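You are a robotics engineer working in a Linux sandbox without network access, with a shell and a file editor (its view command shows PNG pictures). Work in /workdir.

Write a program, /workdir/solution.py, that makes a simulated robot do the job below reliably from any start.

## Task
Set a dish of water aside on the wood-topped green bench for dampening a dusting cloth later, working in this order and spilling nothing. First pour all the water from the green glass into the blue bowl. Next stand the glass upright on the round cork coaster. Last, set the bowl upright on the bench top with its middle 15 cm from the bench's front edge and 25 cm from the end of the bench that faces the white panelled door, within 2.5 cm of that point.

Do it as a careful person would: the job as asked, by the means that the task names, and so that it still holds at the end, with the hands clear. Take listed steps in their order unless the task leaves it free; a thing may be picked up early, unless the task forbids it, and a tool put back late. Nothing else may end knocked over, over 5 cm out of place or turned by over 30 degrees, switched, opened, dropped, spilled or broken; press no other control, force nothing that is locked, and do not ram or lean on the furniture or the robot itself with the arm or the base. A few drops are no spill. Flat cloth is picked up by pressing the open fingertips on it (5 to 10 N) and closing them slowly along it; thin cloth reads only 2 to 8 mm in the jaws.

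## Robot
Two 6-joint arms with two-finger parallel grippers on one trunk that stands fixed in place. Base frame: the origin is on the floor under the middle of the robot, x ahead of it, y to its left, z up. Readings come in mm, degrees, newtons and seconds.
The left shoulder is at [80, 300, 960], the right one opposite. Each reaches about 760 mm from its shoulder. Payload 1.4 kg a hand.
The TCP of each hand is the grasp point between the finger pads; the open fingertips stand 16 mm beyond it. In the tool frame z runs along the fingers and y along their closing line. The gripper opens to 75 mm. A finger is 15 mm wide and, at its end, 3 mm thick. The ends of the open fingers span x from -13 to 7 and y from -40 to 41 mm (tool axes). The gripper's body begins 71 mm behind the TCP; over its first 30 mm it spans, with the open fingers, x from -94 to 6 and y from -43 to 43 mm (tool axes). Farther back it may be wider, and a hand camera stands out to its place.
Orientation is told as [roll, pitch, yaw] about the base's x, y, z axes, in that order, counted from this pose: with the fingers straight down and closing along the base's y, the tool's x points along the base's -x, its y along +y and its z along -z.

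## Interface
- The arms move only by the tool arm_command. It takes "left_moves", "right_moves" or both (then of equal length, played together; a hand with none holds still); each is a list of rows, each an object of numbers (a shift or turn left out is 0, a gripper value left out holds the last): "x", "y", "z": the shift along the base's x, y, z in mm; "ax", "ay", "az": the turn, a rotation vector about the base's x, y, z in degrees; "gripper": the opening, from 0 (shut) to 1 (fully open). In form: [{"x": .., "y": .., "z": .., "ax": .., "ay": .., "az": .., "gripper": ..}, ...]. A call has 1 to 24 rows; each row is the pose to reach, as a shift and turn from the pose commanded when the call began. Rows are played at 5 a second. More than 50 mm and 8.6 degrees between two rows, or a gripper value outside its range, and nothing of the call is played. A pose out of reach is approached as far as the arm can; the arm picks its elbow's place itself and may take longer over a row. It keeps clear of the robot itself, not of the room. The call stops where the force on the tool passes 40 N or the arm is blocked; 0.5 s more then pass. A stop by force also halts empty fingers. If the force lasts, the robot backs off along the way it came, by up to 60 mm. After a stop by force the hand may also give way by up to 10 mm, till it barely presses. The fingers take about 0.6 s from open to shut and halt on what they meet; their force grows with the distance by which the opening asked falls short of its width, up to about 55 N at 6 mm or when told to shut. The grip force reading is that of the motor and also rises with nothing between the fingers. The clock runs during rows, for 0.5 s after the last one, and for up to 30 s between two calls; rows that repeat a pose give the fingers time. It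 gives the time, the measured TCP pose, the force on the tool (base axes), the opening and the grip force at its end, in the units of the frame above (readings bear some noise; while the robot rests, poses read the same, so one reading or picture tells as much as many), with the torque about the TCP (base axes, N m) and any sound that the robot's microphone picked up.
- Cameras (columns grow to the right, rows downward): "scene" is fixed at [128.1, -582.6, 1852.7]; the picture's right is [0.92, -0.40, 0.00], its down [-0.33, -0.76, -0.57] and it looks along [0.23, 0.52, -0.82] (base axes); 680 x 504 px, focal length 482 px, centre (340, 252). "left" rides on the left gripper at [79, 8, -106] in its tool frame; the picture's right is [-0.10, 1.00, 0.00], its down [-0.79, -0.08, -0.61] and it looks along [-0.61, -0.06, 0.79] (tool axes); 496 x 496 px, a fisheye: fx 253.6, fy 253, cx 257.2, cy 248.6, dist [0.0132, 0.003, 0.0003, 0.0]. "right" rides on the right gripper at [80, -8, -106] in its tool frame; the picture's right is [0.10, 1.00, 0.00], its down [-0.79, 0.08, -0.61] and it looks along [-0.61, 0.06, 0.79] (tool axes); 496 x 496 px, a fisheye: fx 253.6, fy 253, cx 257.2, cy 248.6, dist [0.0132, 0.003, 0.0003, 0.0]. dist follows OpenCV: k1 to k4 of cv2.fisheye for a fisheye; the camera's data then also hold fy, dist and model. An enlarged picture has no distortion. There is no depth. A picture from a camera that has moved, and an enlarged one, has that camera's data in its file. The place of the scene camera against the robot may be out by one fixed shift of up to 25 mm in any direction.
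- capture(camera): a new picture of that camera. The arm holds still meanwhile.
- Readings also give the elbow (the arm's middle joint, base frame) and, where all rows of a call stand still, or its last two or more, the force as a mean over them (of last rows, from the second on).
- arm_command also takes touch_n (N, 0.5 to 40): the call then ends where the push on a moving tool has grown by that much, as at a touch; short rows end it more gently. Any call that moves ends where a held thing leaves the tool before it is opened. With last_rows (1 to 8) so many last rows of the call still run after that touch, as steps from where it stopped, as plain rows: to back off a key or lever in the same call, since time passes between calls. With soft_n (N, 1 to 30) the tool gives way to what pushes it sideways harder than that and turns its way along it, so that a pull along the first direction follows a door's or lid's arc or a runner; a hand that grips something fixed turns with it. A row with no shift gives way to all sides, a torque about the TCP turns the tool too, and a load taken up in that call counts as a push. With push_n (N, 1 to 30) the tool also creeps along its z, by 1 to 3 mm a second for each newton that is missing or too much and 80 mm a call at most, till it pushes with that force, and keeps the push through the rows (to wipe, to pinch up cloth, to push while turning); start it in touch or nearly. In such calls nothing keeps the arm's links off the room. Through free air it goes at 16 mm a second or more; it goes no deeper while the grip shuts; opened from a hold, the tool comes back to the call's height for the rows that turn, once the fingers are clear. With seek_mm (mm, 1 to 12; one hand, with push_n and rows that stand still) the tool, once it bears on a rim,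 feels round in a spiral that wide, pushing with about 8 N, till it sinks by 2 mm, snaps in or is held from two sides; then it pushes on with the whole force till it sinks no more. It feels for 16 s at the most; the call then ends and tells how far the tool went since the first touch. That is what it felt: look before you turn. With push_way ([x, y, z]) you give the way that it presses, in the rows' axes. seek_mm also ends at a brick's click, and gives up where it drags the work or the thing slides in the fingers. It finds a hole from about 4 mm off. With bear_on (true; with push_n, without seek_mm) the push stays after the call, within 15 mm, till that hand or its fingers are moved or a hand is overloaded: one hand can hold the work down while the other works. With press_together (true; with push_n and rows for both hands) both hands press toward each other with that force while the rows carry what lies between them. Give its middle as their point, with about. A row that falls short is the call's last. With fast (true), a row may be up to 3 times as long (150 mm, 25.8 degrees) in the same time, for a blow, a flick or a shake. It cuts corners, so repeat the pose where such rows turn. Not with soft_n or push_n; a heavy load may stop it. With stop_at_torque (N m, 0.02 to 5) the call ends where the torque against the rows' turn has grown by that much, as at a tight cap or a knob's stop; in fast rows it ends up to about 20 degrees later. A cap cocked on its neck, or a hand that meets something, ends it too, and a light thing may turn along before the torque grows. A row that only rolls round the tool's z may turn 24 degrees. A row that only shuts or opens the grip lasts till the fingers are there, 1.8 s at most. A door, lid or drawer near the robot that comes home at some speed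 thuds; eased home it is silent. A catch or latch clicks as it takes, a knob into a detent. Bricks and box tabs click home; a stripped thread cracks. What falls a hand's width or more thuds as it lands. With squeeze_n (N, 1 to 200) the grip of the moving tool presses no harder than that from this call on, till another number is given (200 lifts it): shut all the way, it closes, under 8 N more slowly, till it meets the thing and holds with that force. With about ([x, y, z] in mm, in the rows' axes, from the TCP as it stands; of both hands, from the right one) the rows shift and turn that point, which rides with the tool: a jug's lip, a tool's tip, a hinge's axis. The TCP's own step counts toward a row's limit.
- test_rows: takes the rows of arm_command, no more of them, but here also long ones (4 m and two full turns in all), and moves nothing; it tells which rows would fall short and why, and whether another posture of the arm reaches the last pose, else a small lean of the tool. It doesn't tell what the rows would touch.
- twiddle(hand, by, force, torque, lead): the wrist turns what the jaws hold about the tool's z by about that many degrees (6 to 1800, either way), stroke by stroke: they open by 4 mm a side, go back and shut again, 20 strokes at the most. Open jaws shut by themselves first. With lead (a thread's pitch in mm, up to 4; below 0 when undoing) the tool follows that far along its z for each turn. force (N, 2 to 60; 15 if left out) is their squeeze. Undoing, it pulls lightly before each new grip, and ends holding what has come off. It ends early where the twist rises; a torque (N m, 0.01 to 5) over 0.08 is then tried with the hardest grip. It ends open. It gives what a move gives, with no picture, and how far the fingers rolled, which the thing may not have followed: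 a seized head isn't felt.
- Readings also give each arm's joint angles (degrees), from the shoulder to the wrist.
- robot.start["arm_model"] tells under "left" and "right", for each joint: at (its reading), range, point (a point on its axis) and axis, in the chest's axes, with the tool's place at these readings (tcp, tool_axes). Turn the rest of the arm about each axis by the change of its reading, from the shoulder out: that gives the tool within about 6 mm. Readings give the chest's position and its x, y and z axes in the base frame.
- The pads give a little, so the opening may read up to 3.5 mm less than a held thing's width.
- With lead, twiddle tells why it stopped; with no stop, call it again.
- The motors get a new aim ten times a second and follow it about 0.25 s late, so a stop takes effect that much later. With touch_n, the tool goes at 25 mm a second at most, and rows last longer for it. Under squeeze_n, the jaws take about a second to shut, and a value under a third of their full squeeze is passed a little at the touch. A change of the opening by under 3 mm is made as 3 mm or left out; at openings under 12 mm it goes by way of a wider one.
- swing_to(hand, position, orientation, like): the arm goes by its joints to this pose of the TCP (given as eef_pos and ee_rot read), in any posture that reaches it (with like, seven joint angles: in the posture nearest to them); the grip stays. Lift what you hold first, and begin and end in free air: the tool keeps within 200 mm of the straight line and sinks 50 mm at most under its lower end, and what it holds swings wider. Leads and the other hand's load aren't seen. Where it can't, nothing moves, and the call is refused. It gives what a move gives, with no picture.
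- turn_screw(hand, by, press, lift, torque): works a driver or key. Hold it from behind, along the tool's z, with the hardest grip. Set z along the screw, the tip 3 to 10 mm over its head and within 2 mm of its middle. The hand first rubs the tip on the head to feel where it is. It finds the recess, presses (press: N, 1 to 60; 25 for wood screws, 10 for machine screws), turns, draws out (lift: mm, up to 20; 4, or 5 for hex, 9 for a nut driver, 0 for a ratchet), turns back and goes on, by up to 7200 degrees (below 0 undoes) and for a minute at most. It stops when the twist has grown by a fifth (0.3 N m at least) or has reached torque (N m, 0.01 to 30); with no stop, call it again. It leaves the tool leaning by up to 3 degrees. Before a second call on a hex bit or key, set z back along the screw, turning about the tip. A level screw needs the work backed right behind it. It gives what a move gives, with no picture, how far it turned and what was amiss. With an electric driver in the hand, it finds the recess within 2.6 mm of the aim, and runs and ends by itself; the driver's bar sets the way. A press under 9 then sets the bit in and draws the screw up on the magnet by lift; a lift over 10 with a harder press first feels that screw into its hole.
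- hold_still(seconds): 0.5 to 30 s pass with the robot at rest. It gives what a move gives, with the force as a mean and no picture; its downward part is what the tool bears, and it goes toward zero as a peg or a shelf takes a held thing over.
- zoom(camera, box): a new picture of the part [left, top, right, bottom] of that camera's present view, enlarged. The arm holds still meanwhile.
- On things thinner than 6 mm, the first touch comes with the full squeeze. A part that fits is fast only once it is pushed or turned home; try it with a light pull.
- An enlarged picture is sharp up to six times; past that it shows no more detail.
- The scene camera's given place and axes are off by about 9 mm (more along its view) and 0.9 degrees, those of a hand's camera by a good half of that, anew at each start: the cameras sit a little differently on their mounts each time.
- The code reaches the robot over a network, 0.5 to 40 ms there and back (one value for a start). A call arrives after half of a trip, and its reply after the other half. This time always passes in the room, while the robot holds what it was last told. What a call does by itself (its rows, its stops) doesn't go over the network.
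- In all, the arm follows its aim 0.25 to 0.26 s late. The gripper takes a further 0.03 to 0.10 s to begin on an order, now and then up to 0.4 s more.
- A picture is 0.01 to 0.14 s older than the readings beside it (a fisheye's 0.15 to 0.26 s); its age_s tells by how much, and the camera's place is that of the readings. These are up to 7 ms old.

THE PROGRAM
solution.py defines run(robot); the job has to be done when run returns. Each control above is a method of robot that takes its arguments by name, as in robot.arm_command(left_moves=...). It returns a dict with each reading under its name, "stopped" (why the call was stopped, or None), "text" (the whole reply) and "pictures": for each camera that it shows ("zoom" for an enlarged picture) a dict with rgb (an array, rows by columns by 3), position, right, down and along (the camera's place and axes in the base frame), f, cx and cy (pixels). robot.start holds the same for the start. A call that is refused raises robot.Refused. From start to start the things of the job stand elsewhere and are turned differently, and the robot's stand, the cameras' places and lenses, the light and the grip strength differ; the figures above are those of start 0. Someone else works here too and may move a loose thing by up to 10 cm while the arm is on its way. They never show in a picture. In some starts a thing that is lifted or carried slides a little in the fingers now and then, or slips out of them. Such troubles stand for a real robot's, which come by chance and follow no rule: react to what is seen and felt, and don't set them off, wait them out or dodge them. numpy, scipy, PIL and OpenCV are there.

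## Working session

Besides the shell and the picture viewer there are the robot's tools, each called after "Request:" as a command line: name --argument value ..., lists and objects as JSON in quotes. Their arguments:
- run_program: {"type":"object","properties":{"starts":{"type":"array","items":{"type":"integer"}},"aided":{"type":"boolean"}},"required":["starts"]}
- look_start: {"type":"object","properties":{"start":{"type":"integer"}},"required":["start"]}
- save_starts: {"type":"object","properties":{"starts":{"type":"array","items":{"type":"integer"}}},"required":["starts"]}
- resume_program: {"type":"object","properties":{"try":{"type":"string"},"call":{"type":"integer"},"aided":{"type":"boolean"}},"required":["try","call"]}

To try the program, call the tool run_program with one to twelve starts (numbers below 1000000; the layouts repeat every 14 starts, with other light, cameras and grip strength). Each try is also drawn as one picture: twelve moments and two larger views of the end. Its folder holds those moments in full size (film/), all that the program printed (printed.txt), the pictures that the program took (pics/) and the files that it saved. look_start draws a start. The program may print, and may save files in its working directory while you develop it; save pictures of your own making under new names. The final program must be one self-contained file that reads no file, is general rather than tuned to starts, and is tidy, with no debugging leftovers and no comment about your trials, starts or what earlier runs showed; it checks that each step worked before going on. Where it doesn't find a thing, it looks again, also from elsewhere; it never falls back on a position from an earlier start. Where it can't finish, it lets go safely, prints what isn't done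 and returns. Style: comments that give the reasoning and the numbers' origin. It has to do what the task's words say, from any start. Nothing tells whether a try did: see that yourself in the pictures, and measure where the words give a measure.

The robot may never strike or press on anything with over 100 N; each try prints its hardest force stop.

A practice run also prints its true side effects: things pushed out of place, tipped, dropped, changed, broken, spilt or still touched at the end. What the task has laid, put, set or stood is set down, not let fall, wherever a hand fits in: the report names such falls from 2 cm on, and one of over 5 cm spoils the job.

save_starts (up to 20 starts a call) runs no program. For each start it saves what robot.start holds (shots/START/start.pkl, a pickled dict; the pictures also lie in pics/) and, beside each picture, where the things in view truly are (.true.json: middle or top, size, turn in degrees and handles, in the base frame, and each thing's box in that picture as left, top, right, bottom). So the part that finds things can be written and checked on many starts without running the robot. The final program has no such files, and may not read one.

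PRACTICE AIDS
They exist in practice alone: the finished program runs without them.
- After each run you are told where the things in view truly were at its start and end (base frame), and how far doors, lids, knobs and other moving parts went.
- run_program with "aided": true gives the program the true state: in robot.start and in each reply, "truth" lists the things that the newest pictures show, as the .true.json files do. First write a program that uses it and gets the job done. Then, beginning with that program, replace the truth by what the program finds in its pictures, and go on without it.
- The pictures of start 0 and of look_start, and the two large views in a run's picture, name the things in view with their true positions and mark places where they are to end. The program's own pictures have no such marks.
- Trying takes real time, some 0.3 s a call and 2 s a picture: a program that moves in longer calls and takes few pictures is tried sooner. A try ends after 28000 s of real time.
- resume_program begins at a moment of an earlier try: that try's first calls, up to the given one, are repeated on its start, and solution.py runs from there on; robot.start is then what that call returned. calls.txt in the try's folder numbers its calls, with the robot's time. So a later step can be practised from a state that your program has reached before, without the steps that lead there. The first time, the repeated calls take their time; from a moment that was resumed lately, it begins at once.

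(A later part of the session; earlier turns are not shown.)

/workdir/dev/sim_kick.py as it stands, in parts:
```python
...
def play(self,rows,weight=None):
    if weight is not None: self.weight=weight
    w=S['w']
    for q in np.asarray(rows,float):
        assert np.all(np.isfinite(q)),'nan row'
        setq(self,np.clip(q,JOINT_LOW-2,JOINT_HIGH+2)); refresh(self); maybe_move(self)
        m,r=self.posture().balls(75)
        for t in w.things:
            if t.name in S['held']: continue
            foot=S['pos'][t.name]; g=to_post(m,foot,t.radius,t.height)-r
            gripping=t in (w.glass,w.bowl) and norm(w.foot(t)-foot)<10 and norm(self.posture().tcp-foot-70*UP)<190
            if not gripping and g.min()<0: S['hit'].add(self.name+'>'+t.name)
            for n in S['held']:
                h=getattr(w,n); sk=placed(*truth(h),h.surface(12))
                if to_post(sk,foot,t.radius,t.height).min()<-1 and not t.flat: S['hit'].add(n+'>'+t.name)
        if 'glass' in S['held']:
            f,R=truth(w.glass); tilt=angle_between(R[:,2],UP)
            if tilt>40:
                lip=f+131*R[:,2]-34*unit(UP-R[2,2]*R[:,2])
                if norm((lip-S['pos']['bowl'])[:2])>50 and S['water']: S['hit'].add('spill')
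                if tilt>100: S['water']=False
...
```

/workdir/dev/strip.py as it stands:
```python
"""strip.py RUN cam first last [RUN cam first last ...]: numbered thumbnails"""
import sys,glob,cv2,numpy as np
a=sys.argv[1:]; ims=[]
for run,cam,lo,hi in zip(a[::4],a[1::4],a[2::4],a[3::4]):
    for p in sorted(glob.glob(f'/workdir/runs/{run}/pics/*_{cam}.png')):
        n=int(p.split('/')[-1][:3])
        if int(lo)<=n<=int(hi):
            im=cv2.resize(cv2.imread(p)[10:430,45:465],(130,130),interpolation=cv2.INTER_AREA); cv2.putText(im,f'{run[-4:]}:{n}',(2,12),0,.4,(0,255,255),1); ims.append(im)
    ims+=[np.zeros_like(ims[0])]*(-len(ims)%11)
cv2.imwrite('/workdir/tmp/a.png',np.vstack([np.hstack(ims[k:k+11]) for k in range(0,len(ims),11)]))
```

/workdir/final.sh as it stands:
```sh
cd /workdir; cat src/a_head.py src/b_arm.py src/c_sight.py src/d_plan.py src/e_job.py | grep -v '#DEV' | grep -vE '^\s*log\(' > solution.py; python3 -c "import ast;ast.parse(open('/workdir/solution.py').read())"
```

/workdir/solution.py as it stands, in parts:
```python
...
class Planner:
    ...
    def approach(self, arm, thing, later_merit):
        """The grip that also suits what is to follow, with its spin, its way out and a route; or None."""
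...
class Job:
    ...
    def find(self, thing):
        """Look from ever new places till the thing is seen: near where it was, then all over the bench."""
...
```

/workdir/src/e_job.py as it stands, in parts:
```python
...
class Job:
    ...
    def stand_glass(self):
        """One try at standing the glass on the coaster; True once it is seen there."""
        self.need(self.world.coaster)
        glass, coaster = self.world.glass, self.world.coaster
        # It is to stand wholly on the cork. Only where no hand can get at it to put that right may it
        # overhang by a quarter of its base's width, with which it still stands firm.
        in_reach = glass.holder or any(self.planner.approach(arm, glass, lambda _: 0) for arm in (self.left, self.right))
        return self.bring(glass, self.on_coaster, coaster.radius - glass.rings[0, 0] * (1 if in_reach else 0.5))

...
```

```bash
cd /workdir && python3 - <<'E'
def sub(f,a,b):
    s=open(f).read(); assert s.count(a)==1,(f,a,s.count(a)); open(f,'w').write(s.replace(a,b))
sub('src/e_job.py','''        in_reach = glass.holder or any(self.planner.approach(arm, glass, lambda _: 0) for arm in (self.left, self.right))
''','''        arms = self.left, self.right
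        in_reach = glass.holder or any(self.planner.approach(arm, glass, lambda grip: 0) for arm in arms)
''')
s=open('src/b_arm.py').read().rstrip('\n')+'\n'; open('src/b_arm.py','w').write(s)
E
sh final.sh; awk 'length>120{print FILENAME": "FNR": "length}' solution.py; python3 - <<'E'
s=open('/workdir/solution.py').read(); print(s.count('\n\n\n\n'))
E
diff tmp/solution_final_033.py solution.py
cd dev; sed -i "s/if not gripping and g.min()<0/if not gripping and g.min()<0 and not (t is w.glass and S.get('kicked'))/" sim_kick.py
export OMP_NUM_THREADS=1; (STILL=1 python3 sim_kick.py 0 14; STILL=1 KICK=38 python3 sim_kick.py 4 5; python3 sim.py 0 28) 2>&1 | cut -c1-150
```

```text
0
3c3
< The left hand takes the glass from the side and the right hand takes the bowl by its rim.
---
> The glass is taken from the side and the bowl by its rim, each by the hand nearer to its place.
387,388d386
< 
< 
1157,1160c1155,1160
<         options = []
<         for short in (0, 6, 12, 18):
<             aside = -short * heading(azimuth_of(goal - grip.arm.posture().shoulder))
<             options += [(merit - short, spin, way, aside) for merit, spin, way in self.stands(grip, goal + aside)[:2]]
---
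>         away = heading(azimuth_of(goal - grip.arm.posture().shoulder))
>         # What lands beyond reach cannot be taken again, and a glass that has swivelled by 5 degrees
>         # in the fingers rocks outward by 6 mm when let go. So with little reach to spare, the aim is short.
>         shorts = (0, 6, 12, 18) if self.stands(grip, goal + 20 * away) else (6, 12, 18)
>         options = [(merit - short, spin, way, -short * away)
>                    for short in shorts for merit, spin, way in self.stands(grip, goal - short * away)[:2]]
1611c1611,1615
<         return self.bring(glass, self.on_coaster, coaster.radius - glass.rings[0, 0])  # wholly on it
---
>         # It is to stand wholly on the cork. Only where no hand can get at it to put that right may it
>         # overhang by a quarter of its base's width, with which it still stands firm.
>         arms = self.left, self.right
>         in_reach = glass.holder or any(self.planner.approach(arm, glass, lambda grip: 0) for arm in arms)
>         return self.bring(glass, self.on_coaster, coaster.radius - glass.rings[0, 0] * (1 if in_reach else 0.5))
ok   0 L0 glass None looks 43 8s ['lg22', 'lg40', 'rb36']  
ok   1 L1 glass None looks 47 8s ['lg5 ', 'lg55', 'rb36']  
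ok   2 L2 glass None looks 44 9s ['lg5 ', 'lg40', 'rb36']  
ok   3 L3 glass None looks 52 7s ['lg10', 'lg15', 'rb36']  
ok   4 L4 glass None looks 42 3s ['lg5 ', 'rb36']  
ok   5 L5 glass None looks 44 8s ['lg22', 'lg40', 'rb36']  
ok   6 L6 glass None looks 53 27s ['lg22', 'lg40', 'rb36']  
ok   7 L7 glass None looks 47 10s ['lg10', 'lg22', 'rb36']  
ok   8 L8 glass None looks 54 10s ['lg5 ', 'lg30', 'rb36']  
ok   9 L9 glass None looks 50 9s ['lg22', 'lg22', 'rb36']  
ok   10 L10 glass None looks 47 8s ['lg10', 'lg22', 'rb36']  
ok   11 L11 glass None looks 39 5s ['lg5 ', 'rb47']  
ok   12 L12 glass None looks 47 5s ['lg5 ', 'lg10', 'rb36']  
ok   13 L13 glass None looks 47 8s ['lg10', 'lg22', 'rb36']  
FAIL 4 L4 glass None looks 34 4s ['lg5 ']  [['no hand can do that with the glass from where it stands.'], [[678, 111], [576, -154], [814, 300], [600, 
ok   0 L0 glass (([541,  76]), ([607,  36]), 'early') looks 36 9s ['lg22', 'rb36']  
ok   1 L1 glass (([691,  61]), ([745,  24]), 'early') looks 39 11s ['lg5 ', 'the glass has moved', 'lg5 ', 'rb36']  
ok   2 L2 glass (([377, 123]), ([455, 152]), 'early') looks 35 8s ['lg22', 'rb36']  
ok   3 L3 glass (([466, 451]), ([542, 488]), 'early') looks 42 8s ['lg10', 'rb36']  
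ok   4 L4 glass (([678, 111]), ([761, 166]), 'early') looks 41 5s ['lg5 ', 'rb36']  
ok   5 L5 glass (([441, 124]), ([506, 113]), 'early') looks 36 8s ['lg22', 'rb36']  
ok   6 L6 glass (([443,  70]), ([398,  32]), 'early') looks 36 10s ['lg22', 'the glass has moved', 'lg5 ', 'rb36']  
ok   7 L7 glass (([439, 242]), ([492, 219]), 'early') looks 37 9s ['lg22', 'rb36']  
ok   8 L8 glass (([501, 396]), ([545, 433]), 'early') looks 43 8s ['lg5 ', 'rb36']  
ok   9 L9 glass (([510, 307]), ([590, 339]), 'early') looks 39 10s ['lg22', 'the glass has moved', 'lg22', 'rb36']  
ok   10 L10 glass (([430, 264]), ([484, 293]), 'early') looks 40 7s ['lg10', 'rb36']  
ok   11 L11 glass (([676, 105]), ([707, 146]), 'early') looks 38 6s ['lg5 ', 'the glass has moved', 'lg5 ', 'rb47']  
ok   12 L12 glass (([512, 271]), ([610, 269]), 'early') looks 37 7s ['lg5 ', 'the glass has moved', 'lg5 ', 'rb36']  
ok   13 L13 glass (([388, 299]), ([383, 217]), 'early') looks 37 7s ['lg10', 'rb36']  
ok   14 L0 bowl (([ 403, -113]), ([ 449, -163]), 'early') looks 38 9s ['lg22', 'the bowl has moved', 'lg22', 'rb36']  
ok   15 L1 bowl (([543,  -2]), ([573,  81]), 'early') looks 48 19s ['lg5 ', 'rb36']  
ok   16 L2 bowl (([445, -15]), ([492,  50]), 'early') looks 45 24s ['lg5 ', 'the bowl has moved', 'lg5 ', 'rb36']  
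ok   17 L3 bowl (([499,  61]), ([550,  17]), 'early') looks 42 7s ['lg5 ', 'rb36']  
ok   18 L4 bowl (([ 576, -154]), ([ 628, -183]), 'early') looks 39 4s ['lg5 ', 'rb36']  
ok   19 L5 bowl (([448, -25]), ([489, -87]), 'early') looks 35 10s ['lg10', 'the bowl has moved', 'lg22', 'rb36']  
ok   20 L6 bowl (([ 474, -108]), ([552, -51]), 'early') looks 37 7s ['lg22', 'rb36']  
ok   21 L7 bowl (([ 446, -119]), ([ 440, -191]), 'held') looks 38 6s ['lg10', 'the bowl has moved', 'rb36']  
ok   22 L8 bowl (([480,  46]), ([488, -19]), 'early') looks 40 7s ['lg5 ', 'rb36']  
ok   23 L9 bowl (([454, 151]), ([527,  89]), 'early') looks 35 9s ['lg22', 'the bowl has moved', 'lg22', 'rb36']  
ok   24 L10 bowl (([496, 111]), ([526, 195]), 'early') looks 42 9s ['lg10', 'the bowl has moved', 'lg5 ', 'rb36']  
ok   25 L11 bowl (([ 540, -113]), ([ 574, -153]), 'held') looks 41 6s ['lg5 ', 'the bowl has moved', 'rb36']  
ok   26 L12 bowl (([613, -19]), ([637,  42]), 'early') looks 46 24s ['lg5 ', 'rb36']  
ok   27 L13 bowl (([483,  55]), ([500,   7]), 'held') looks 37 9s ['lg10', 'the bowl has moved', 'rb36']  
```

```bash
cd /workdir && echo >> src/b_arm.py && sh final.sh && grep -n -B4 "what things look like" solution.py | cut -c1-100 && cp solution.py tmp/solution_final_034.py && grep -c "log(\|DEV" solution.py
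```

```text
384-    def grip(self, width):
385-        self._call("arm_command", **{self.name + "_moves": [{"gripper": width / JAW_MM}] * 2})
386-
387-
388:# ---------------------------------------------------------------- what things look like
3
```

Request:
run_program --starts '[4008,4022,4036,4001,4015,4006,4007,4002,4004,4010,4012,4000]'

```text
start 4008: the program ran to its end; ended at 334 s after 197 calls; force stops 0; side effects: none; picture: runs/034_start4008/film.png
truly, at the start (base frame, mm): water glass middle [678.0, 111.0, 965.0], turned 96.0 degrees; stoneware bowl middle [576.0, -154.0, 931.0], turned -163.0 degrees; cork coaster middle [814.0, 300.0, 903.0], turned 35.0 degrees; utility bench top top [767.0, 280.0, 900.0], turned -90.0 degrees; empty can middle [600.0, 340.0, 961.0], turned -110.0 degrees; pecan middle [581.0, 665.0, 913.0], turned -99.0 degrees; utility bench cleaning cupboard door middle [489.0, -280.0, 475.0], turned to 0.0 degrees (shut 0.0, open 100.0); utility bench nut cupboard door middle [489.0, 279.0, 475.0], turned to 0.0 degrees (shut 0.0, open 100.0); pecan middle [618.0, 661.0, 913.0], turned -90.0 degrees; pecan middle [656.0, 663.0, 913.0], turned -95.0 degrees
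truly, at the end (base frame, mm): water glass middle [815.0, 299.0, 971.0], turned 146.0 degrees; stoneware bowl middle [632.0, -328.0, 931.0], turned 164.0 degrees; cork coaster middle [814.0, 300.0, 903.0], turned 35.0 degrees; utility bench top top [767.0, 280.0, 900.0], turned -90.0 degrees; empty can middle [600.0, 340.0, 961.0], turned -110.0 degrees; can press ram middle [874.0, 450.0, 957.0], slid to -0.0 (shut -1.0, open 107.0); pecan middle [656.0, 663.0, 913.0], turned -95.0 degrees; pecan middle [685.0, 665.0, 913.0], turned -94.0 degrees; can press lever middle [970.0, 450.0, 1246.0], turned to -0.0 degrees (shut 0.0, open 80.0)
truly, parts that move: utility bench cleaning cupboard door turns from 0 (shut) to 100 (open) degrees: 0 at the start, 0 to 0 on the way, 0 at the end; utility bench nut cupboard door turns from 0 (shut) to 100 (open) degrees: 0 at the start, 0 to 0 on the way, 0 at the end; can press ram slides from -1 (shut) to 107 (open) mm: -0 at the start, -0 to -0 on the way, -0 at the end; can press lever turns from 0 (shut) to 80 (open) degrees: -0 at the start, -0 to -0 on the way, -0 at the end
Done: the water is in the bowl, the glass on the coaster and the bowl at its place.

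start 4022: the program ran to its end; ended at 262 s after 145 calls; force stops 0; side effects: none; picture: runs/034_start4022/film.png
truly, at the start (base frame, mm): water glass middle [678.0, 111.0, 965.0], turned 96.0 degrees; stoneware bowl middle [576.0, -154.0, 931.0], turned -163.0 degrees; cork coaster middle [814.0, 300.0, 903.0], turned 35.0 degrees; utility bench top top [767.0, 280.0, 900.0], turned -90.0 degrees; empty can middle [600.0, 340.0, 961.0], turned -110.0 degrees; pecan middle [581.0, 665.0, 913.0], turned -99.0 degrees; utility bench cleaning cupboard door middle [489.0, -280.0, 475.0], turned to 0.0 degrees (shut 0.0, open 100.0); utility bench nut cupboard door middle [489.0, 279.0, 475.0], turned to 0.0 degrees (shut 0.0, open 100.0); pecan middle [618.0, 661.0, 913.0], turned -90.0 degrees; pecan middle [656.0, 663.0, 913.0], turned -95.0 degrees
truly, at the end (base frame, mm): water glass middle [814.0, 300.0, 971.0], turned 136.0 degrees; stoneware bowl middle [630.0, -329.0, 931.0], turned 164.0 degrees; cork coaster middle [814.0, 300.0, 903.0], turned 35.0 degrees; utility bench top top [767.0, 280.0, 900.0], turned -90.0 degrees; empty can middle [600.0, 340.0, 961.0], turned -110.0 degrees; can press ram middle [874.0, 450.0, 957.0], slid to -0.0 (shut -1.0, open 107.0); can press lever middle [970.0, 450.0, 1246.0], turned to -0.0 degrees (shut 0.0, open 80.0); pecan middle [685.0, 665.0, 913.0], turned -94.0 degrees
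truly, parts that move: utility bench cleaning cupboard door turns from 0 (shut) to 100 (open) degrees: 0 at the start, 0 to 0 on the way, 0 at the end; utility bench nut cupboard door turns from 0 (shut) to 100 (open) degrees: 0 at the start, 0 to 0 on the way, 0 at the end; can press ram slides from -1 (shut) to 107 (open) mm: -0 at the start, -0 to -0 on the way, -0 at the end; can press lever turns from 0 (shut) to 80 (open) degrees: -0 at the start, -0 to -0 on the way, -0 at the end
Done: the water is in the bowl, the glass on the coaster and the bowl at its place.

start 4036: the program ran to its end; ended at 287 s after 162 calls; force stops 0; side effects: none; picture: runs/034_start4036/film.png
truly, at the start (base frame, mm): water glass middle [678.0, 111.0, 965.0], turned 96.0 degrees; stoneware bowl middle [576.0, -154.0, 931.0], turned -163.0 degrees; cork coaster middle [814.0, 300.0, 903.0], turned 35.0 degrees; utility bench top top [767.0, 280.0, 900.0], turned -90.0 degrees; empty can middle [600.0, 340.0, 961.0], turned -110.0 degrees; pecan middle [581.0, 665.0, 913.0], turned -99.0 degrees; utility bench cleaning cupboard door middle [489.0, -280.0, 475.0], turned to 0.0 degrees (shut 0.0, open 100.0); pecan middle [618.0, 661.0, 913.0], turned -90.0 degrees; utility bench nut cupboard door middle [489.0, 279.0, 475.0], turned to 0.0 degrees (shut 0.0, open 100.0); pecan middle [656.0, 663.0, 913.0], turned -95.0 degrees
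truly, at the end (base frame, mm): water glass middle [810.0, 299.0, 971.0], turned 132.0 degrees; stoneware bowl middle [629.0, -327.0, 931.0], turned 179.0 degrees; cork coaster middle [814.0, 300.0, 903.0], turned 35.0 degrees; utility bench top top [767.0, 280.0, 900.0], turned -90.0 degrees; empty can middle [600.0, 340.0, 961.0], turned -110.0 degrees; can press ram middle [874.0, 450.0, 957.0], slid to -0.0 (shut -1.0, open 107.0); can press lever middle [970.0, 450.0, 1246.0], turned to -0.0 degrees (shut 0.0, open 80.0)
truly, parts that move: utility bench cleaning cupboard door turns from 0 (shut) to 100 (open) degrees: 0 at the start, 0 to 0 on the way, 0 at the end; utility bench nut cupboard door turns from 0 (shut) to 100 (open) degrees: 0 at the start, 0 to 0 on the way, 0 at the end; can press ram slides from -1 (shut) to 107 (open) mm: -0 at the start, -0 to -0 on the way, -0 at the end; can press lever turns from 0 (shut) to 80 (open) degrees: -0 at the start, -0 to -0 on the way, -0 at the end
Done: the water is in the bowl, the glass on the coaster and the bowl at its place.

start 4001: the program ran to its end; ended at 231 s after 132 calls; force stops 0; side effects: none; picture: runs/034_start4001/film.png
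truly, at the start (base frame, mm): water glass middle [676.0, 105.0, 965.0], turned -14.0 degrees; stoneware bowl middle [540.0, -113.0, 931.0], turned 93.0 degrees; cork coaster middle [808.0, 206.0, 903.0], turned 40.0 degrees; utility bench top top [767.0, 380.0, 900.0], turned -90.0 degrees; empty can middle [600.0, 307.0, 961.0], turned -110.0 degrees; utility bench nut cupboard door middle [489.0, 379.0, 475.0], turned to 0.0 degrees (shut 0.0, open 100.0); utility bench cleaning cupboard door middle [489.0, -180.0, 475.0], turned to 0.0 degrees (shut 0.0, open 100.0)
truly, at the end (base frame, mm): water glass middle [810.0, 206.0, 971.0], turned 11.0 degrees; stoneware bowl middle [630.0, -226.0, 931.0], turned 59.0 degrees; cork coaster middle [808.0, 206.0, 903.0], turned 40.0 degrees; utility bench top top [767.0, 380.0, 900.0], turned -90.0 degrees; empty can middle [600.0, 307.0, 961.0], turned -110.0 degrees
truly, parts that move: utility bench nut cupboard door turns from 0 (shut) to 100 (open) degrees: 0 at the start, 0 to 0 on the way, 0 at the end; utility bench cleaning cupboard door turns from 0 (shut) to 100 (open) degrees: 0 at the start, 0 to 0 on the way, 0 at the end; can press ram slides from -1 (shut) to 107 (open) mm: -0 at the start, -0 to -0 on the way, -0 at the end; can press lever turns from 0 (shut) to 80 (open) degrees: -0 at the start, -0 to -0 on the way, -0 at the end
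Done: the water is in the bowl, the glass on the coaster and the bowl at its place.

start 4015: the program ran to its end; ended at 247 s after 141 calls; force stops 0; side effects: none; picture: runs/034_start4015/film.png
truly, at the start (base frame, mm): water glass middle [676.0, 105.0, 965.0], turned -14.0 degrees; stoneware bowl middle [540.0, -113.0, 931.0], turned 93.0 degrees; cork coaster middle [808.0, 206.0, 903.0], turned 40.0 degrees; utility bench top top [767.0, 380.0, 900.0], turned -90.0 degrees; empty can middle [600.0, 307.0, 961.0], turned -110.0 degrees; utility bench nut cupboard door middle [489.0, 379.0, 475.0], turned to 0.0 degrees (shut 0.0, open 100.0); utility bench cleaning cupboard door middle [489.0, -180.0, 475.0], turned to 0.0 degrees (shut 0.0, open 100.0)
truly, at the end (base frame, mm): water glass middle [805.0, 203.0, 971.0], turned 15.0 degrees; stoneware bowl middle [627.0, -226.0, 931.0], turned 59.0 degrees; cork coaster middle [808.0, 206.0, 903.0], turned 40.0 degrees; utility bench top top [767.0, 380.0, 900.0], turned -90.0 degrees; empty can middle [600.0, 307.0, 961.0], turned -110.0 degrees
truly, parts that move: utility bench nut cupboard door turns from 0 (shut) to 100 (open) degrees: 0 at the start, 0 to 0 on the way, 0 at the end; utility bench cleaning cupboard door turns from 0 (shut) to 100 (open) degrees: 0 at the start, 0 to 0 on the way, 0 at the end; can press ram slides from -1 (shut) to 107 (open) mm: -0 at the start, -0 to -0 on the way, -0 at the end; can press lever turns from 0 (shut) to 80 (open) degrees: -0 at the start, -0 to -0 on the way, -0 at the end
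Done: the water is in the bowl, the glass on the coaster and the bowl at its place.

start 4006: the program ran to its end; ended at 261 s after 141 calls; force stops 0; side effects: none; picture: runs/034_start4006/film.png
truly, at the start (base frame, mm): water glass middle [377.0, 123.0, 965.0], turned -107.0 degrees; stoneware bowl middle [445.0, -15.0, 931.0], turned 158.0 degrees; cork coaster middle [614.0, 307.0, 903.0], turned 180.0 degrees; utility bench top top [617.0, 430.0, 900.0], turned -90.0 degrees; empty can middle [450.0, 330.0, 961.0], turned -110.0 degrees
truly, at the end (base frame, mm): water glass middle [616.0, 309.0, 971.0], turned -32.0 degrees; stoneware bowl middle [478.0, -178.0, 931.0], turned 135.0 degrees; cork coaster middle [614.0, 307.0, 903.0], turned 180.0 degrees; utility bench top top [617.0, 430.0, 900.0], turned -90.0 degrees; empty can middle [450.0, 330.0, 961.0], turned -110.0 degrees; can press ram middle [724.0, 600.0, 957.0], slid to -0.0 (shut -1.0, open 107.0); can press lever middle [820.0, 600.0, 1246.0], turned to -0.0 degrees (shut 0.0, open 80.0)
truly, parts that move: can press ram slides from -1 (shut) to 107 (open) mm: -0 at the start, -0 to -0 on the way, -0 at the end; can press lever turns from 0 (shut) to 80 (open) degrees: -0 at the start, -0 to -0 on the way, -0 at the end
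Done: the water is in the bowl, the glass on the coaster and the bowl at its place.

start 4007: the program ran to its end; ended at 270 s after 152 calls; force stops 0; side effects: none; picture: runs/034_start4007/film.png
truly, at the start (base frame, mm): water glass middle [465.0, 452.0, 965.0], turned -58.0 degrees; stoneware bowl middle [499.0, 61.0, 931.0], turned 59.0 degrees; cork coaster middle [749.0, 375.0, 903.0], turned 114.0 degrees; utility bench top top [667.0, 430.0, 900.0], turned -90.0 degrees; empty can middle [500.0, 575.0, 961.0], turned -110.0 degrees; pecan middle [481.0, 815.0, 913.0], turned -99.0 degrees; pecan middle [518.0, 811.0, 913.0], turned -90.0 degrees; pecan middle [481.0, 872.0, 913.0], turned -92.0 degrees; pecan middle [556.0, 813.0, 913.0], turned -95.0 degrees; pecan middle [523.0, 871.0, 913.0], turned -82.0 degrees; pecan middle [585.0, 815.0, 913.0], turned -94.0 degrees; pecan tray middle [540.0, 870.0, 909.0], turned -90.0 degrees; pecan middle [487.0, 924.0, 913.0], turned -90.0 degrees; pecan middle [556.0, 872.0, 913.0], turned -99.0 degrees; pecan middle [520.0, 922.0, 913.0], turned -95.0 degrees; pecan middle [583.0, 868.0, 913.0], turned -90.0 degrees
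truly, at the end (base frame, mm): water glass middle [755.0, 372.0, 971.0], turned -68.0 degrees; stoneware bowl middle [526.0, -179.0, 931.0], turned 42.0 degrees; cork coaster middle [749.0, 375.0, 903.0], turned 114.0 degrees; utility bench top top [667.0, 430.0, 900.0], turned -90.0 degrees; empty can middle [500.0, 575.0, 961.0], turned -110.0 degrees; can press ram middle [774.0, 600.0, 957.0], slid to -0.0 (shut -1.0, open 107.0); can press lever middle [870.0, 600.0, 1246.0], turned to -0.0 degrees (shut 0.0, open 80.0); pecan middle [556.0, 813.0, 913.0], turned -95.0 degrees; pecan middle [518.0, 811.0, 913.0], turned -90.0 degrees; pecan middle [481.0, 815.0, 913.0], turned -99.0 degrees
truly, parts that move: can press ram slides from -1 (shut) to 107 (open) mm: -0 at the start, -0 to -0 on the way, -0 at the end; can press lever turns from 0 (shut) to 80 (open) degrees: -0 at the start, -0 to -0 on the way, -0 at the end
Done: the water is in the bowl, the glass on the coaster and the bowl at its place.

start 4002: the program ran to its end; ended at 252 s after 146 calls; force stops 0; side effects: none; picture: runs/034_start4002/film.png
truly, at the start (base frame, mm): water glass middle [512.0, 271.0, 965.0], turned -87.0 degrees; stoneware bowl middle [613.0, -19.0, 931.0], turned 44.0 degrees; cork coaster middle [784.0, 256.0, 903.0], turned -26.0 degrees; utility bench top top [767.0, 380.0, 900.0], turned -90.0 degrees; empty can middle [600.0, 485.0, 961.0], turned -110.0 degrees; utility bench cleaning cupboard door middle [489.0, -180.0, 475.0], turned to 0.0 degrees (shut 0.0, open 100.0)
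truly, at the end (base frame, mm): water glass middle [786.0, 255.0, 971.0], turned -97.0 degrees; stoneware bowl middle [631.0, -227.0, 931.0], turned 23.0 degrees; cork coaster middle [784.0, 256.0, 903.0], turned -26.0 degrees; utility bench top top [767.0, 380.0, 900.0], turned -90.0 degrees; empty can middle [600.0, 485.0, 961.0], turned -110.0 degrees; can press ram middle [874.0, 550.0, 957.0], slid to -0.0 (shut -1.0, open 107.0)
truly, parts that move: utility bench cleaning cupboard door turns from 0 (shut) to 100 (open) degrees: 0 at the start, 0 to 0 on the way, 0 at the end; can press ram slides from -1 (shut) to 107 (open) mm: -0 at the start, -0 to -0 on the way, -0 at the end; can press lever turns from 0 (shut) to 80 (open) degrees: -0 at the start, -0 to -0 on the way, -0 at the end
Done: the water is in the bowl, the glass on the coaster and the bowl at its place.

start 4004: the program ran to its end; ended at 228 s after 130 calls; force stops 0; side effects: none; picture: runs/034_start4004/film.png
truly, at the start (base frame, mm): water glass middle [541.0, 76.0, 965.0], turned -130.0 degrees; stoneware bowl middle [403.0, -113.0, 931.0], turned -110.0 degrees; cork coaster middle [613.0, 265.0, 903.0], turned 46.0 degrees; utility bench top top [617.0, 380.0, 900.0], turned -90.0 degrees; empty can middle [450.0, 311.0, 961.0], turned -110.0 degrees
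truly, at the end (base frame, mm): water glass middle [615.0, 268.0, 971.0], turned -77.0 degrees; stoneware bowl middle [478.0, -227.0, 931.0], turned -129.0 degrees; cork coaster middle [614.0, 265.0, 903.0], turned 46.0 degrees; utility bench top top [617.0, 380.0, 900.0], turned -90.0 degrees; empty can middle [450.0, 311.0, 961.0], turned -110.0 degrees; can press ram middle [724.0, 550.0, 957.0], slid to -0.0 (shut -1.0, open 107.0); can press lever middle [820.0, 550.0, 1246.0], turned to -0.0 degrees (shut 0.0, open 80.0)
truly, parts that move: can press ram slides from -1 (shut) to 107 (open) mm: -0 at the start, -0 to -0 on the way, -0 at the end; can press lever turns from 0 (shut) to 80 (open) degrees: -0 at the start, -0 to -0 on the way, -0 at the end
Done: the water is in the bowl, the glass on the coaster and the bowl at its place.

start 4010: the program ran to its end; ended at 216 s after 124 calls; force stops 0; side effects: none; picture: runs/034_start4010/film.png
truly, at the start (base frame, mm): water glass middle [443.0, 70.0, 965.0], turned 89.0 degrees; stoneware bowl middle [474.0, -108.0, 931.0], turned -42.0 degrees; cork coaster middle [579.0, 219.0, 903.0], turned 41.0 degrees; utility bench top top [617.0, 380.0, 900.0], turned -90.0 degrees; empty can middle [388.0, 390.0, 961.0], turned -110.0 degrees
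truly, at the end (base frame, mm): water glass middle [583.0, 220.0, 971.0], turned 100.0 degrees; stoneware bowl middle [478.0, -227.0, 931.0], turned -60.0 degrees; cork coaster middle [579.0, 219.0, 903.0], turned 41.0 degrees; utility bench top top [617.0, 380.0, 900.0], turned -90.0 degrees; empty can middle [388.0, 390.0, 961.0], turned -110.0 degrees; can press ram middle [724.0, 550.0, 957.0], slid to -0.0 (shut -1.0, open 107.0)
truly, parts that move: can press ram slides from -1 (shut) to 107 (open) mm: -0 at the start, -0 to -0 on the way, -0 at the end
Done: the water is in the bowl, the glass on the coaster and the bowl at its place.

start 4012: the program ran to its end; ended at 263 s after 147 calls; force stops 0; side effects: none; picture: runs/034_start4012/film.png
truly, at the start (base frame, mm): water glass middle [501.0, 396.0, 965.0], turned -165.0 degrees; stoneware bowl middle [480.0, 46.0, 931.0], turned 12.0 degrees; cork coaster middle [626.0, 533.0, 903.0], turned -54.0 degrees; utility bench top top [617.0, 480.0, 900.0], turned -90.0 degrees; empty can middle [450.0, 560.0, 961.0], turned -110.0 degrees; pecan middle [431.0, 865.0, 913.0], turned -99.0 degrees; closet door middle [349.0, -884.0, 999.0], turned to 0.0 degrees (shut 0.0, open 100.0); pecan middle [468.0, 861.0, 913.0], turned -90.0 degrees
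truly, at the end (base frame, mm): water glass middle [629.0, 533.0, 971.0], turned -139.0 degrees; stoneware bowl middle [478.0, -126.0, 931.0], turned -9.0 degrees; cork coaster middle [626.0, 533.0, 903.0], turned -54.0 degrees; utility bench top top [617.0, 480.0, 900.0], turned -90.0 degrees; empty can middle [450.0, 560.0, 961.0], turned -110.0 degrees; can press ram middle [724.0, 650.0, 957.0], slid to -0.0 (shut -1.0, open 107.0); pecan middle [468.0, 861.0, 913.0], turned -90.0 degrees; pecan middle [431.0, 865.0, 913.0], turned -99.0 degrees; pecan middle [506.0, 863.0, 913.0], turned -95.0 degrees; can press lever middle [820.0, 650.0, 1246.0], turned to -0.0 degrees (shut 0.0, open 80.0); pecan middle [535.0, 865.0, 913.0], turned -94.0 degrees
truly, parts that move: closet door turns from 0 (shut) to 100 (open) degrees: 0 at the start, 0 to 0 on the way, 0 at the end; can press ram slides from -1 (shut) to 107 (open) mm: -0 at the start, -0 to -0 on the way, -0 at the end; can press lever turns from 0 (shut) to 80 (open) degrees: -0 at the start, -0 to -0 on the way, -0 at the end
Done: the water is in the bowl, the glass on the coaster and the bowl at its place.

start 4000: the program ran to its end; ended at 227 s after 130 calls; force stops 0; side effects: none; picture: runs/034_start4000/film.png
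truly, at the start (base frame, mm): water glass middle [430.0, 264.0, 965.0], turned 75.0 degrees; stoneware bowl middle [496.0, 111.0, 931.0], turned -127.0 degrees; cork coaster middle [726.0, 269.0, 903.0], turned -142.0 degrees; utility bench top top [667.0, 430.0, 900.0], turned -90.0 degrees; empty can middle [500.0, 493.0, 961.0], turned -110.0 degrees; utility bench nut cupboard door middle [389.0, 429.0, 475.0], turned to 0.0 degrees (shut 0.0, open 100.0)
truly, at the end (base frame, mm): water glass middle [728.0, 267.0, 971.0], turned 80.0 degrees; stoneware bowl middle [533.0, -177.0, 931.0], turned -152.0 degrees; cork coaster middle [726.0, 269.0, 903.0], turned -142.0 degrees; utility bench top top [667.0, 430.0, 900.0], turned -90.0 degrees; empty can middle [500.0, 493.0, 961.0], turned -110.0 degrees; can press ram middle [774.0, 600.0, 957.0], slid to -0.0 (shut -1.0, open 107.0); can press lever middle [870.0, 600.0, 1246.0], turned to -0.0 degrees (shut 0.0, open 80.0)
truly, parts that move: utility bench nut cupboard door turns from 0 (shut) to 100 (open) degrees: 0 at the start, 0 to 0 on the way, 0 at the end; can press ram slides from -1 (shut) to 107 (open) mm: -0 at the start, -0 to -0 on the way, -0 at the end; can press lever turns from 0 (shut) to 80 (open) degrees: -0 at the start, -0 to -0 on the way, -0 at the end
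Done: the water is in the bowl, the glass on the coaster and the bowl at its place.
```

```bash
cd /workdir && grep -n "log(\|DEV" solution.py | cut -c1-100; python3 dev/wv.py runs/034_* && cp tmp/a.png tmp/w034.png
cat > dev/grips.py <<'E'
"""per run: sequence of calls in short form; a triple capture marks a recovery"""
import sys,re
for d in sys.argv[1:]:
    c=''.join({'arm_command':'a','capture':'c','hold_still':'H','swing_to':'S'}.get(l.split()[3],'?') for l in open(d+'/calls.txt') if len(l.split())>3)
    print(d[-4:],len(c),'swing',[m.start()+1 for m in re.finditer('S',c)],'pour',c.find('H')+1,'3+caps',[m.start()+1 for m in re.finditer('c{3,}',c)])
E
python3 dev/grips.py runs/034_*; python3 dev/grips.py runs/033_*
```

```text
501:        logs = np.log(self.colour)
528:        values = np.log(colours) @ tint[0]
1043:    return 12 * np.log(np.maximum(room, 1)) - (swing / 30) ** 2 - (roll / 70) ** 2
4000 130 swing [] pour 49 3+caps []
4001 132 swing [] pour 56 3+caps []
4002 146 swing [] pour 62 3+caps []
4004 130 swing [] pour 55 3+caps []
4006 141 swing [] pour 62 3+caps []
4007 152 swing [] pour 67 3+caps []
4008 197 swing [] pour 65 3+caps [139, 150]
4010 124 swing [] pour 54 3+caps []
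4012 147 swing [] pour 70 3+caps []
4015 141 swing [] pour 60 3+caps []
4022 145 swing [] pour 61 3+caps []
4036 162 swing [] pour 71 3+caps []
3000 189 swing [] pour 97 3+caps [42, 50]
3001 165 swing [] pour 49 3+caps [111, 121]
3002 124 swing [] pour 52 3+caps []
3003 128 swing [] pour 60 3+caps []
3004 151 swing [] pour 62 3+caps []
3005 139 swing [] pour 49 3+caps []
3006 178 swing [122] pour 52 3+caps [126]
3007 134 swing [] pour 55 3+caps []
3008 144 swing [] pour 62 3+caps []
3009 132 swing [] pour 54 3+caps []
3010 157 swing [] pour 50 3+caps [104, 112]
3011 167 swing [] pour 58 3+caps [111, 119]
```

View /workdir/tmp/w034.png

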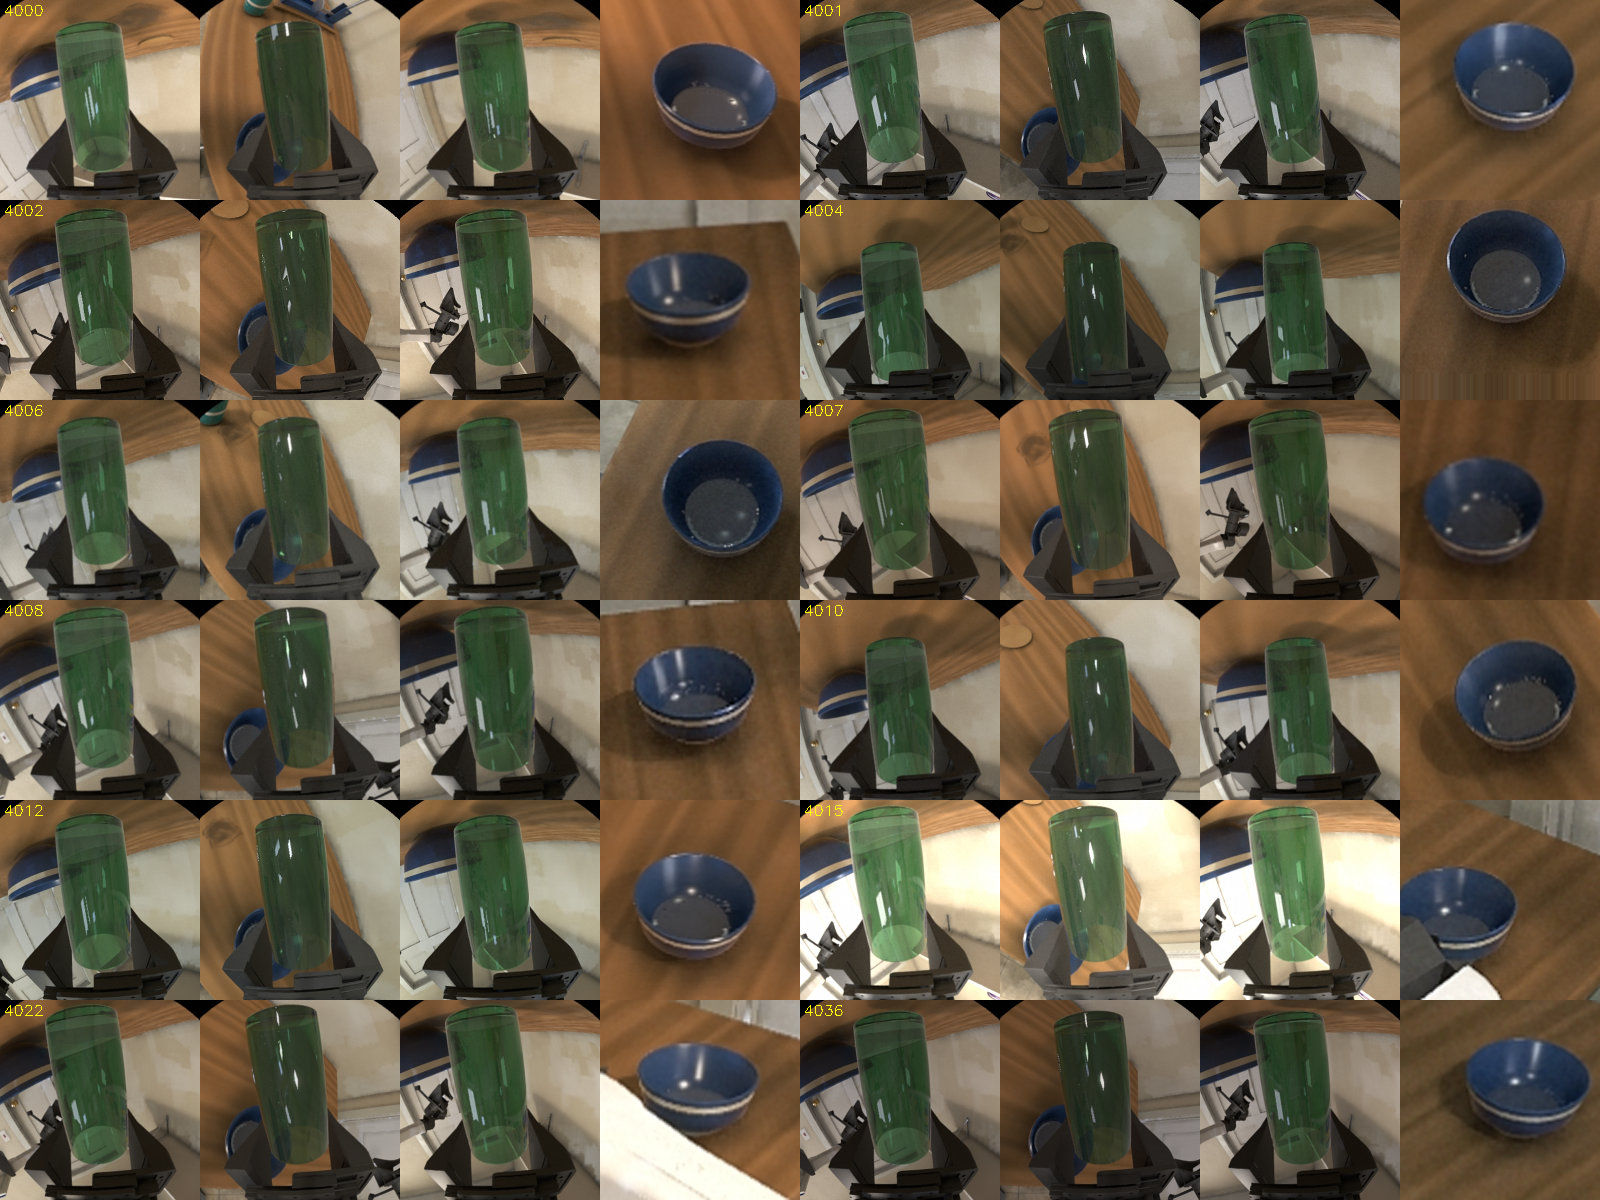

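```bash
cd /workdir && python3 dev/strip.py 034_start4008 right 135 260 && cp tmp/a.png tmp/s4008.png
```

```text
(no output)
```

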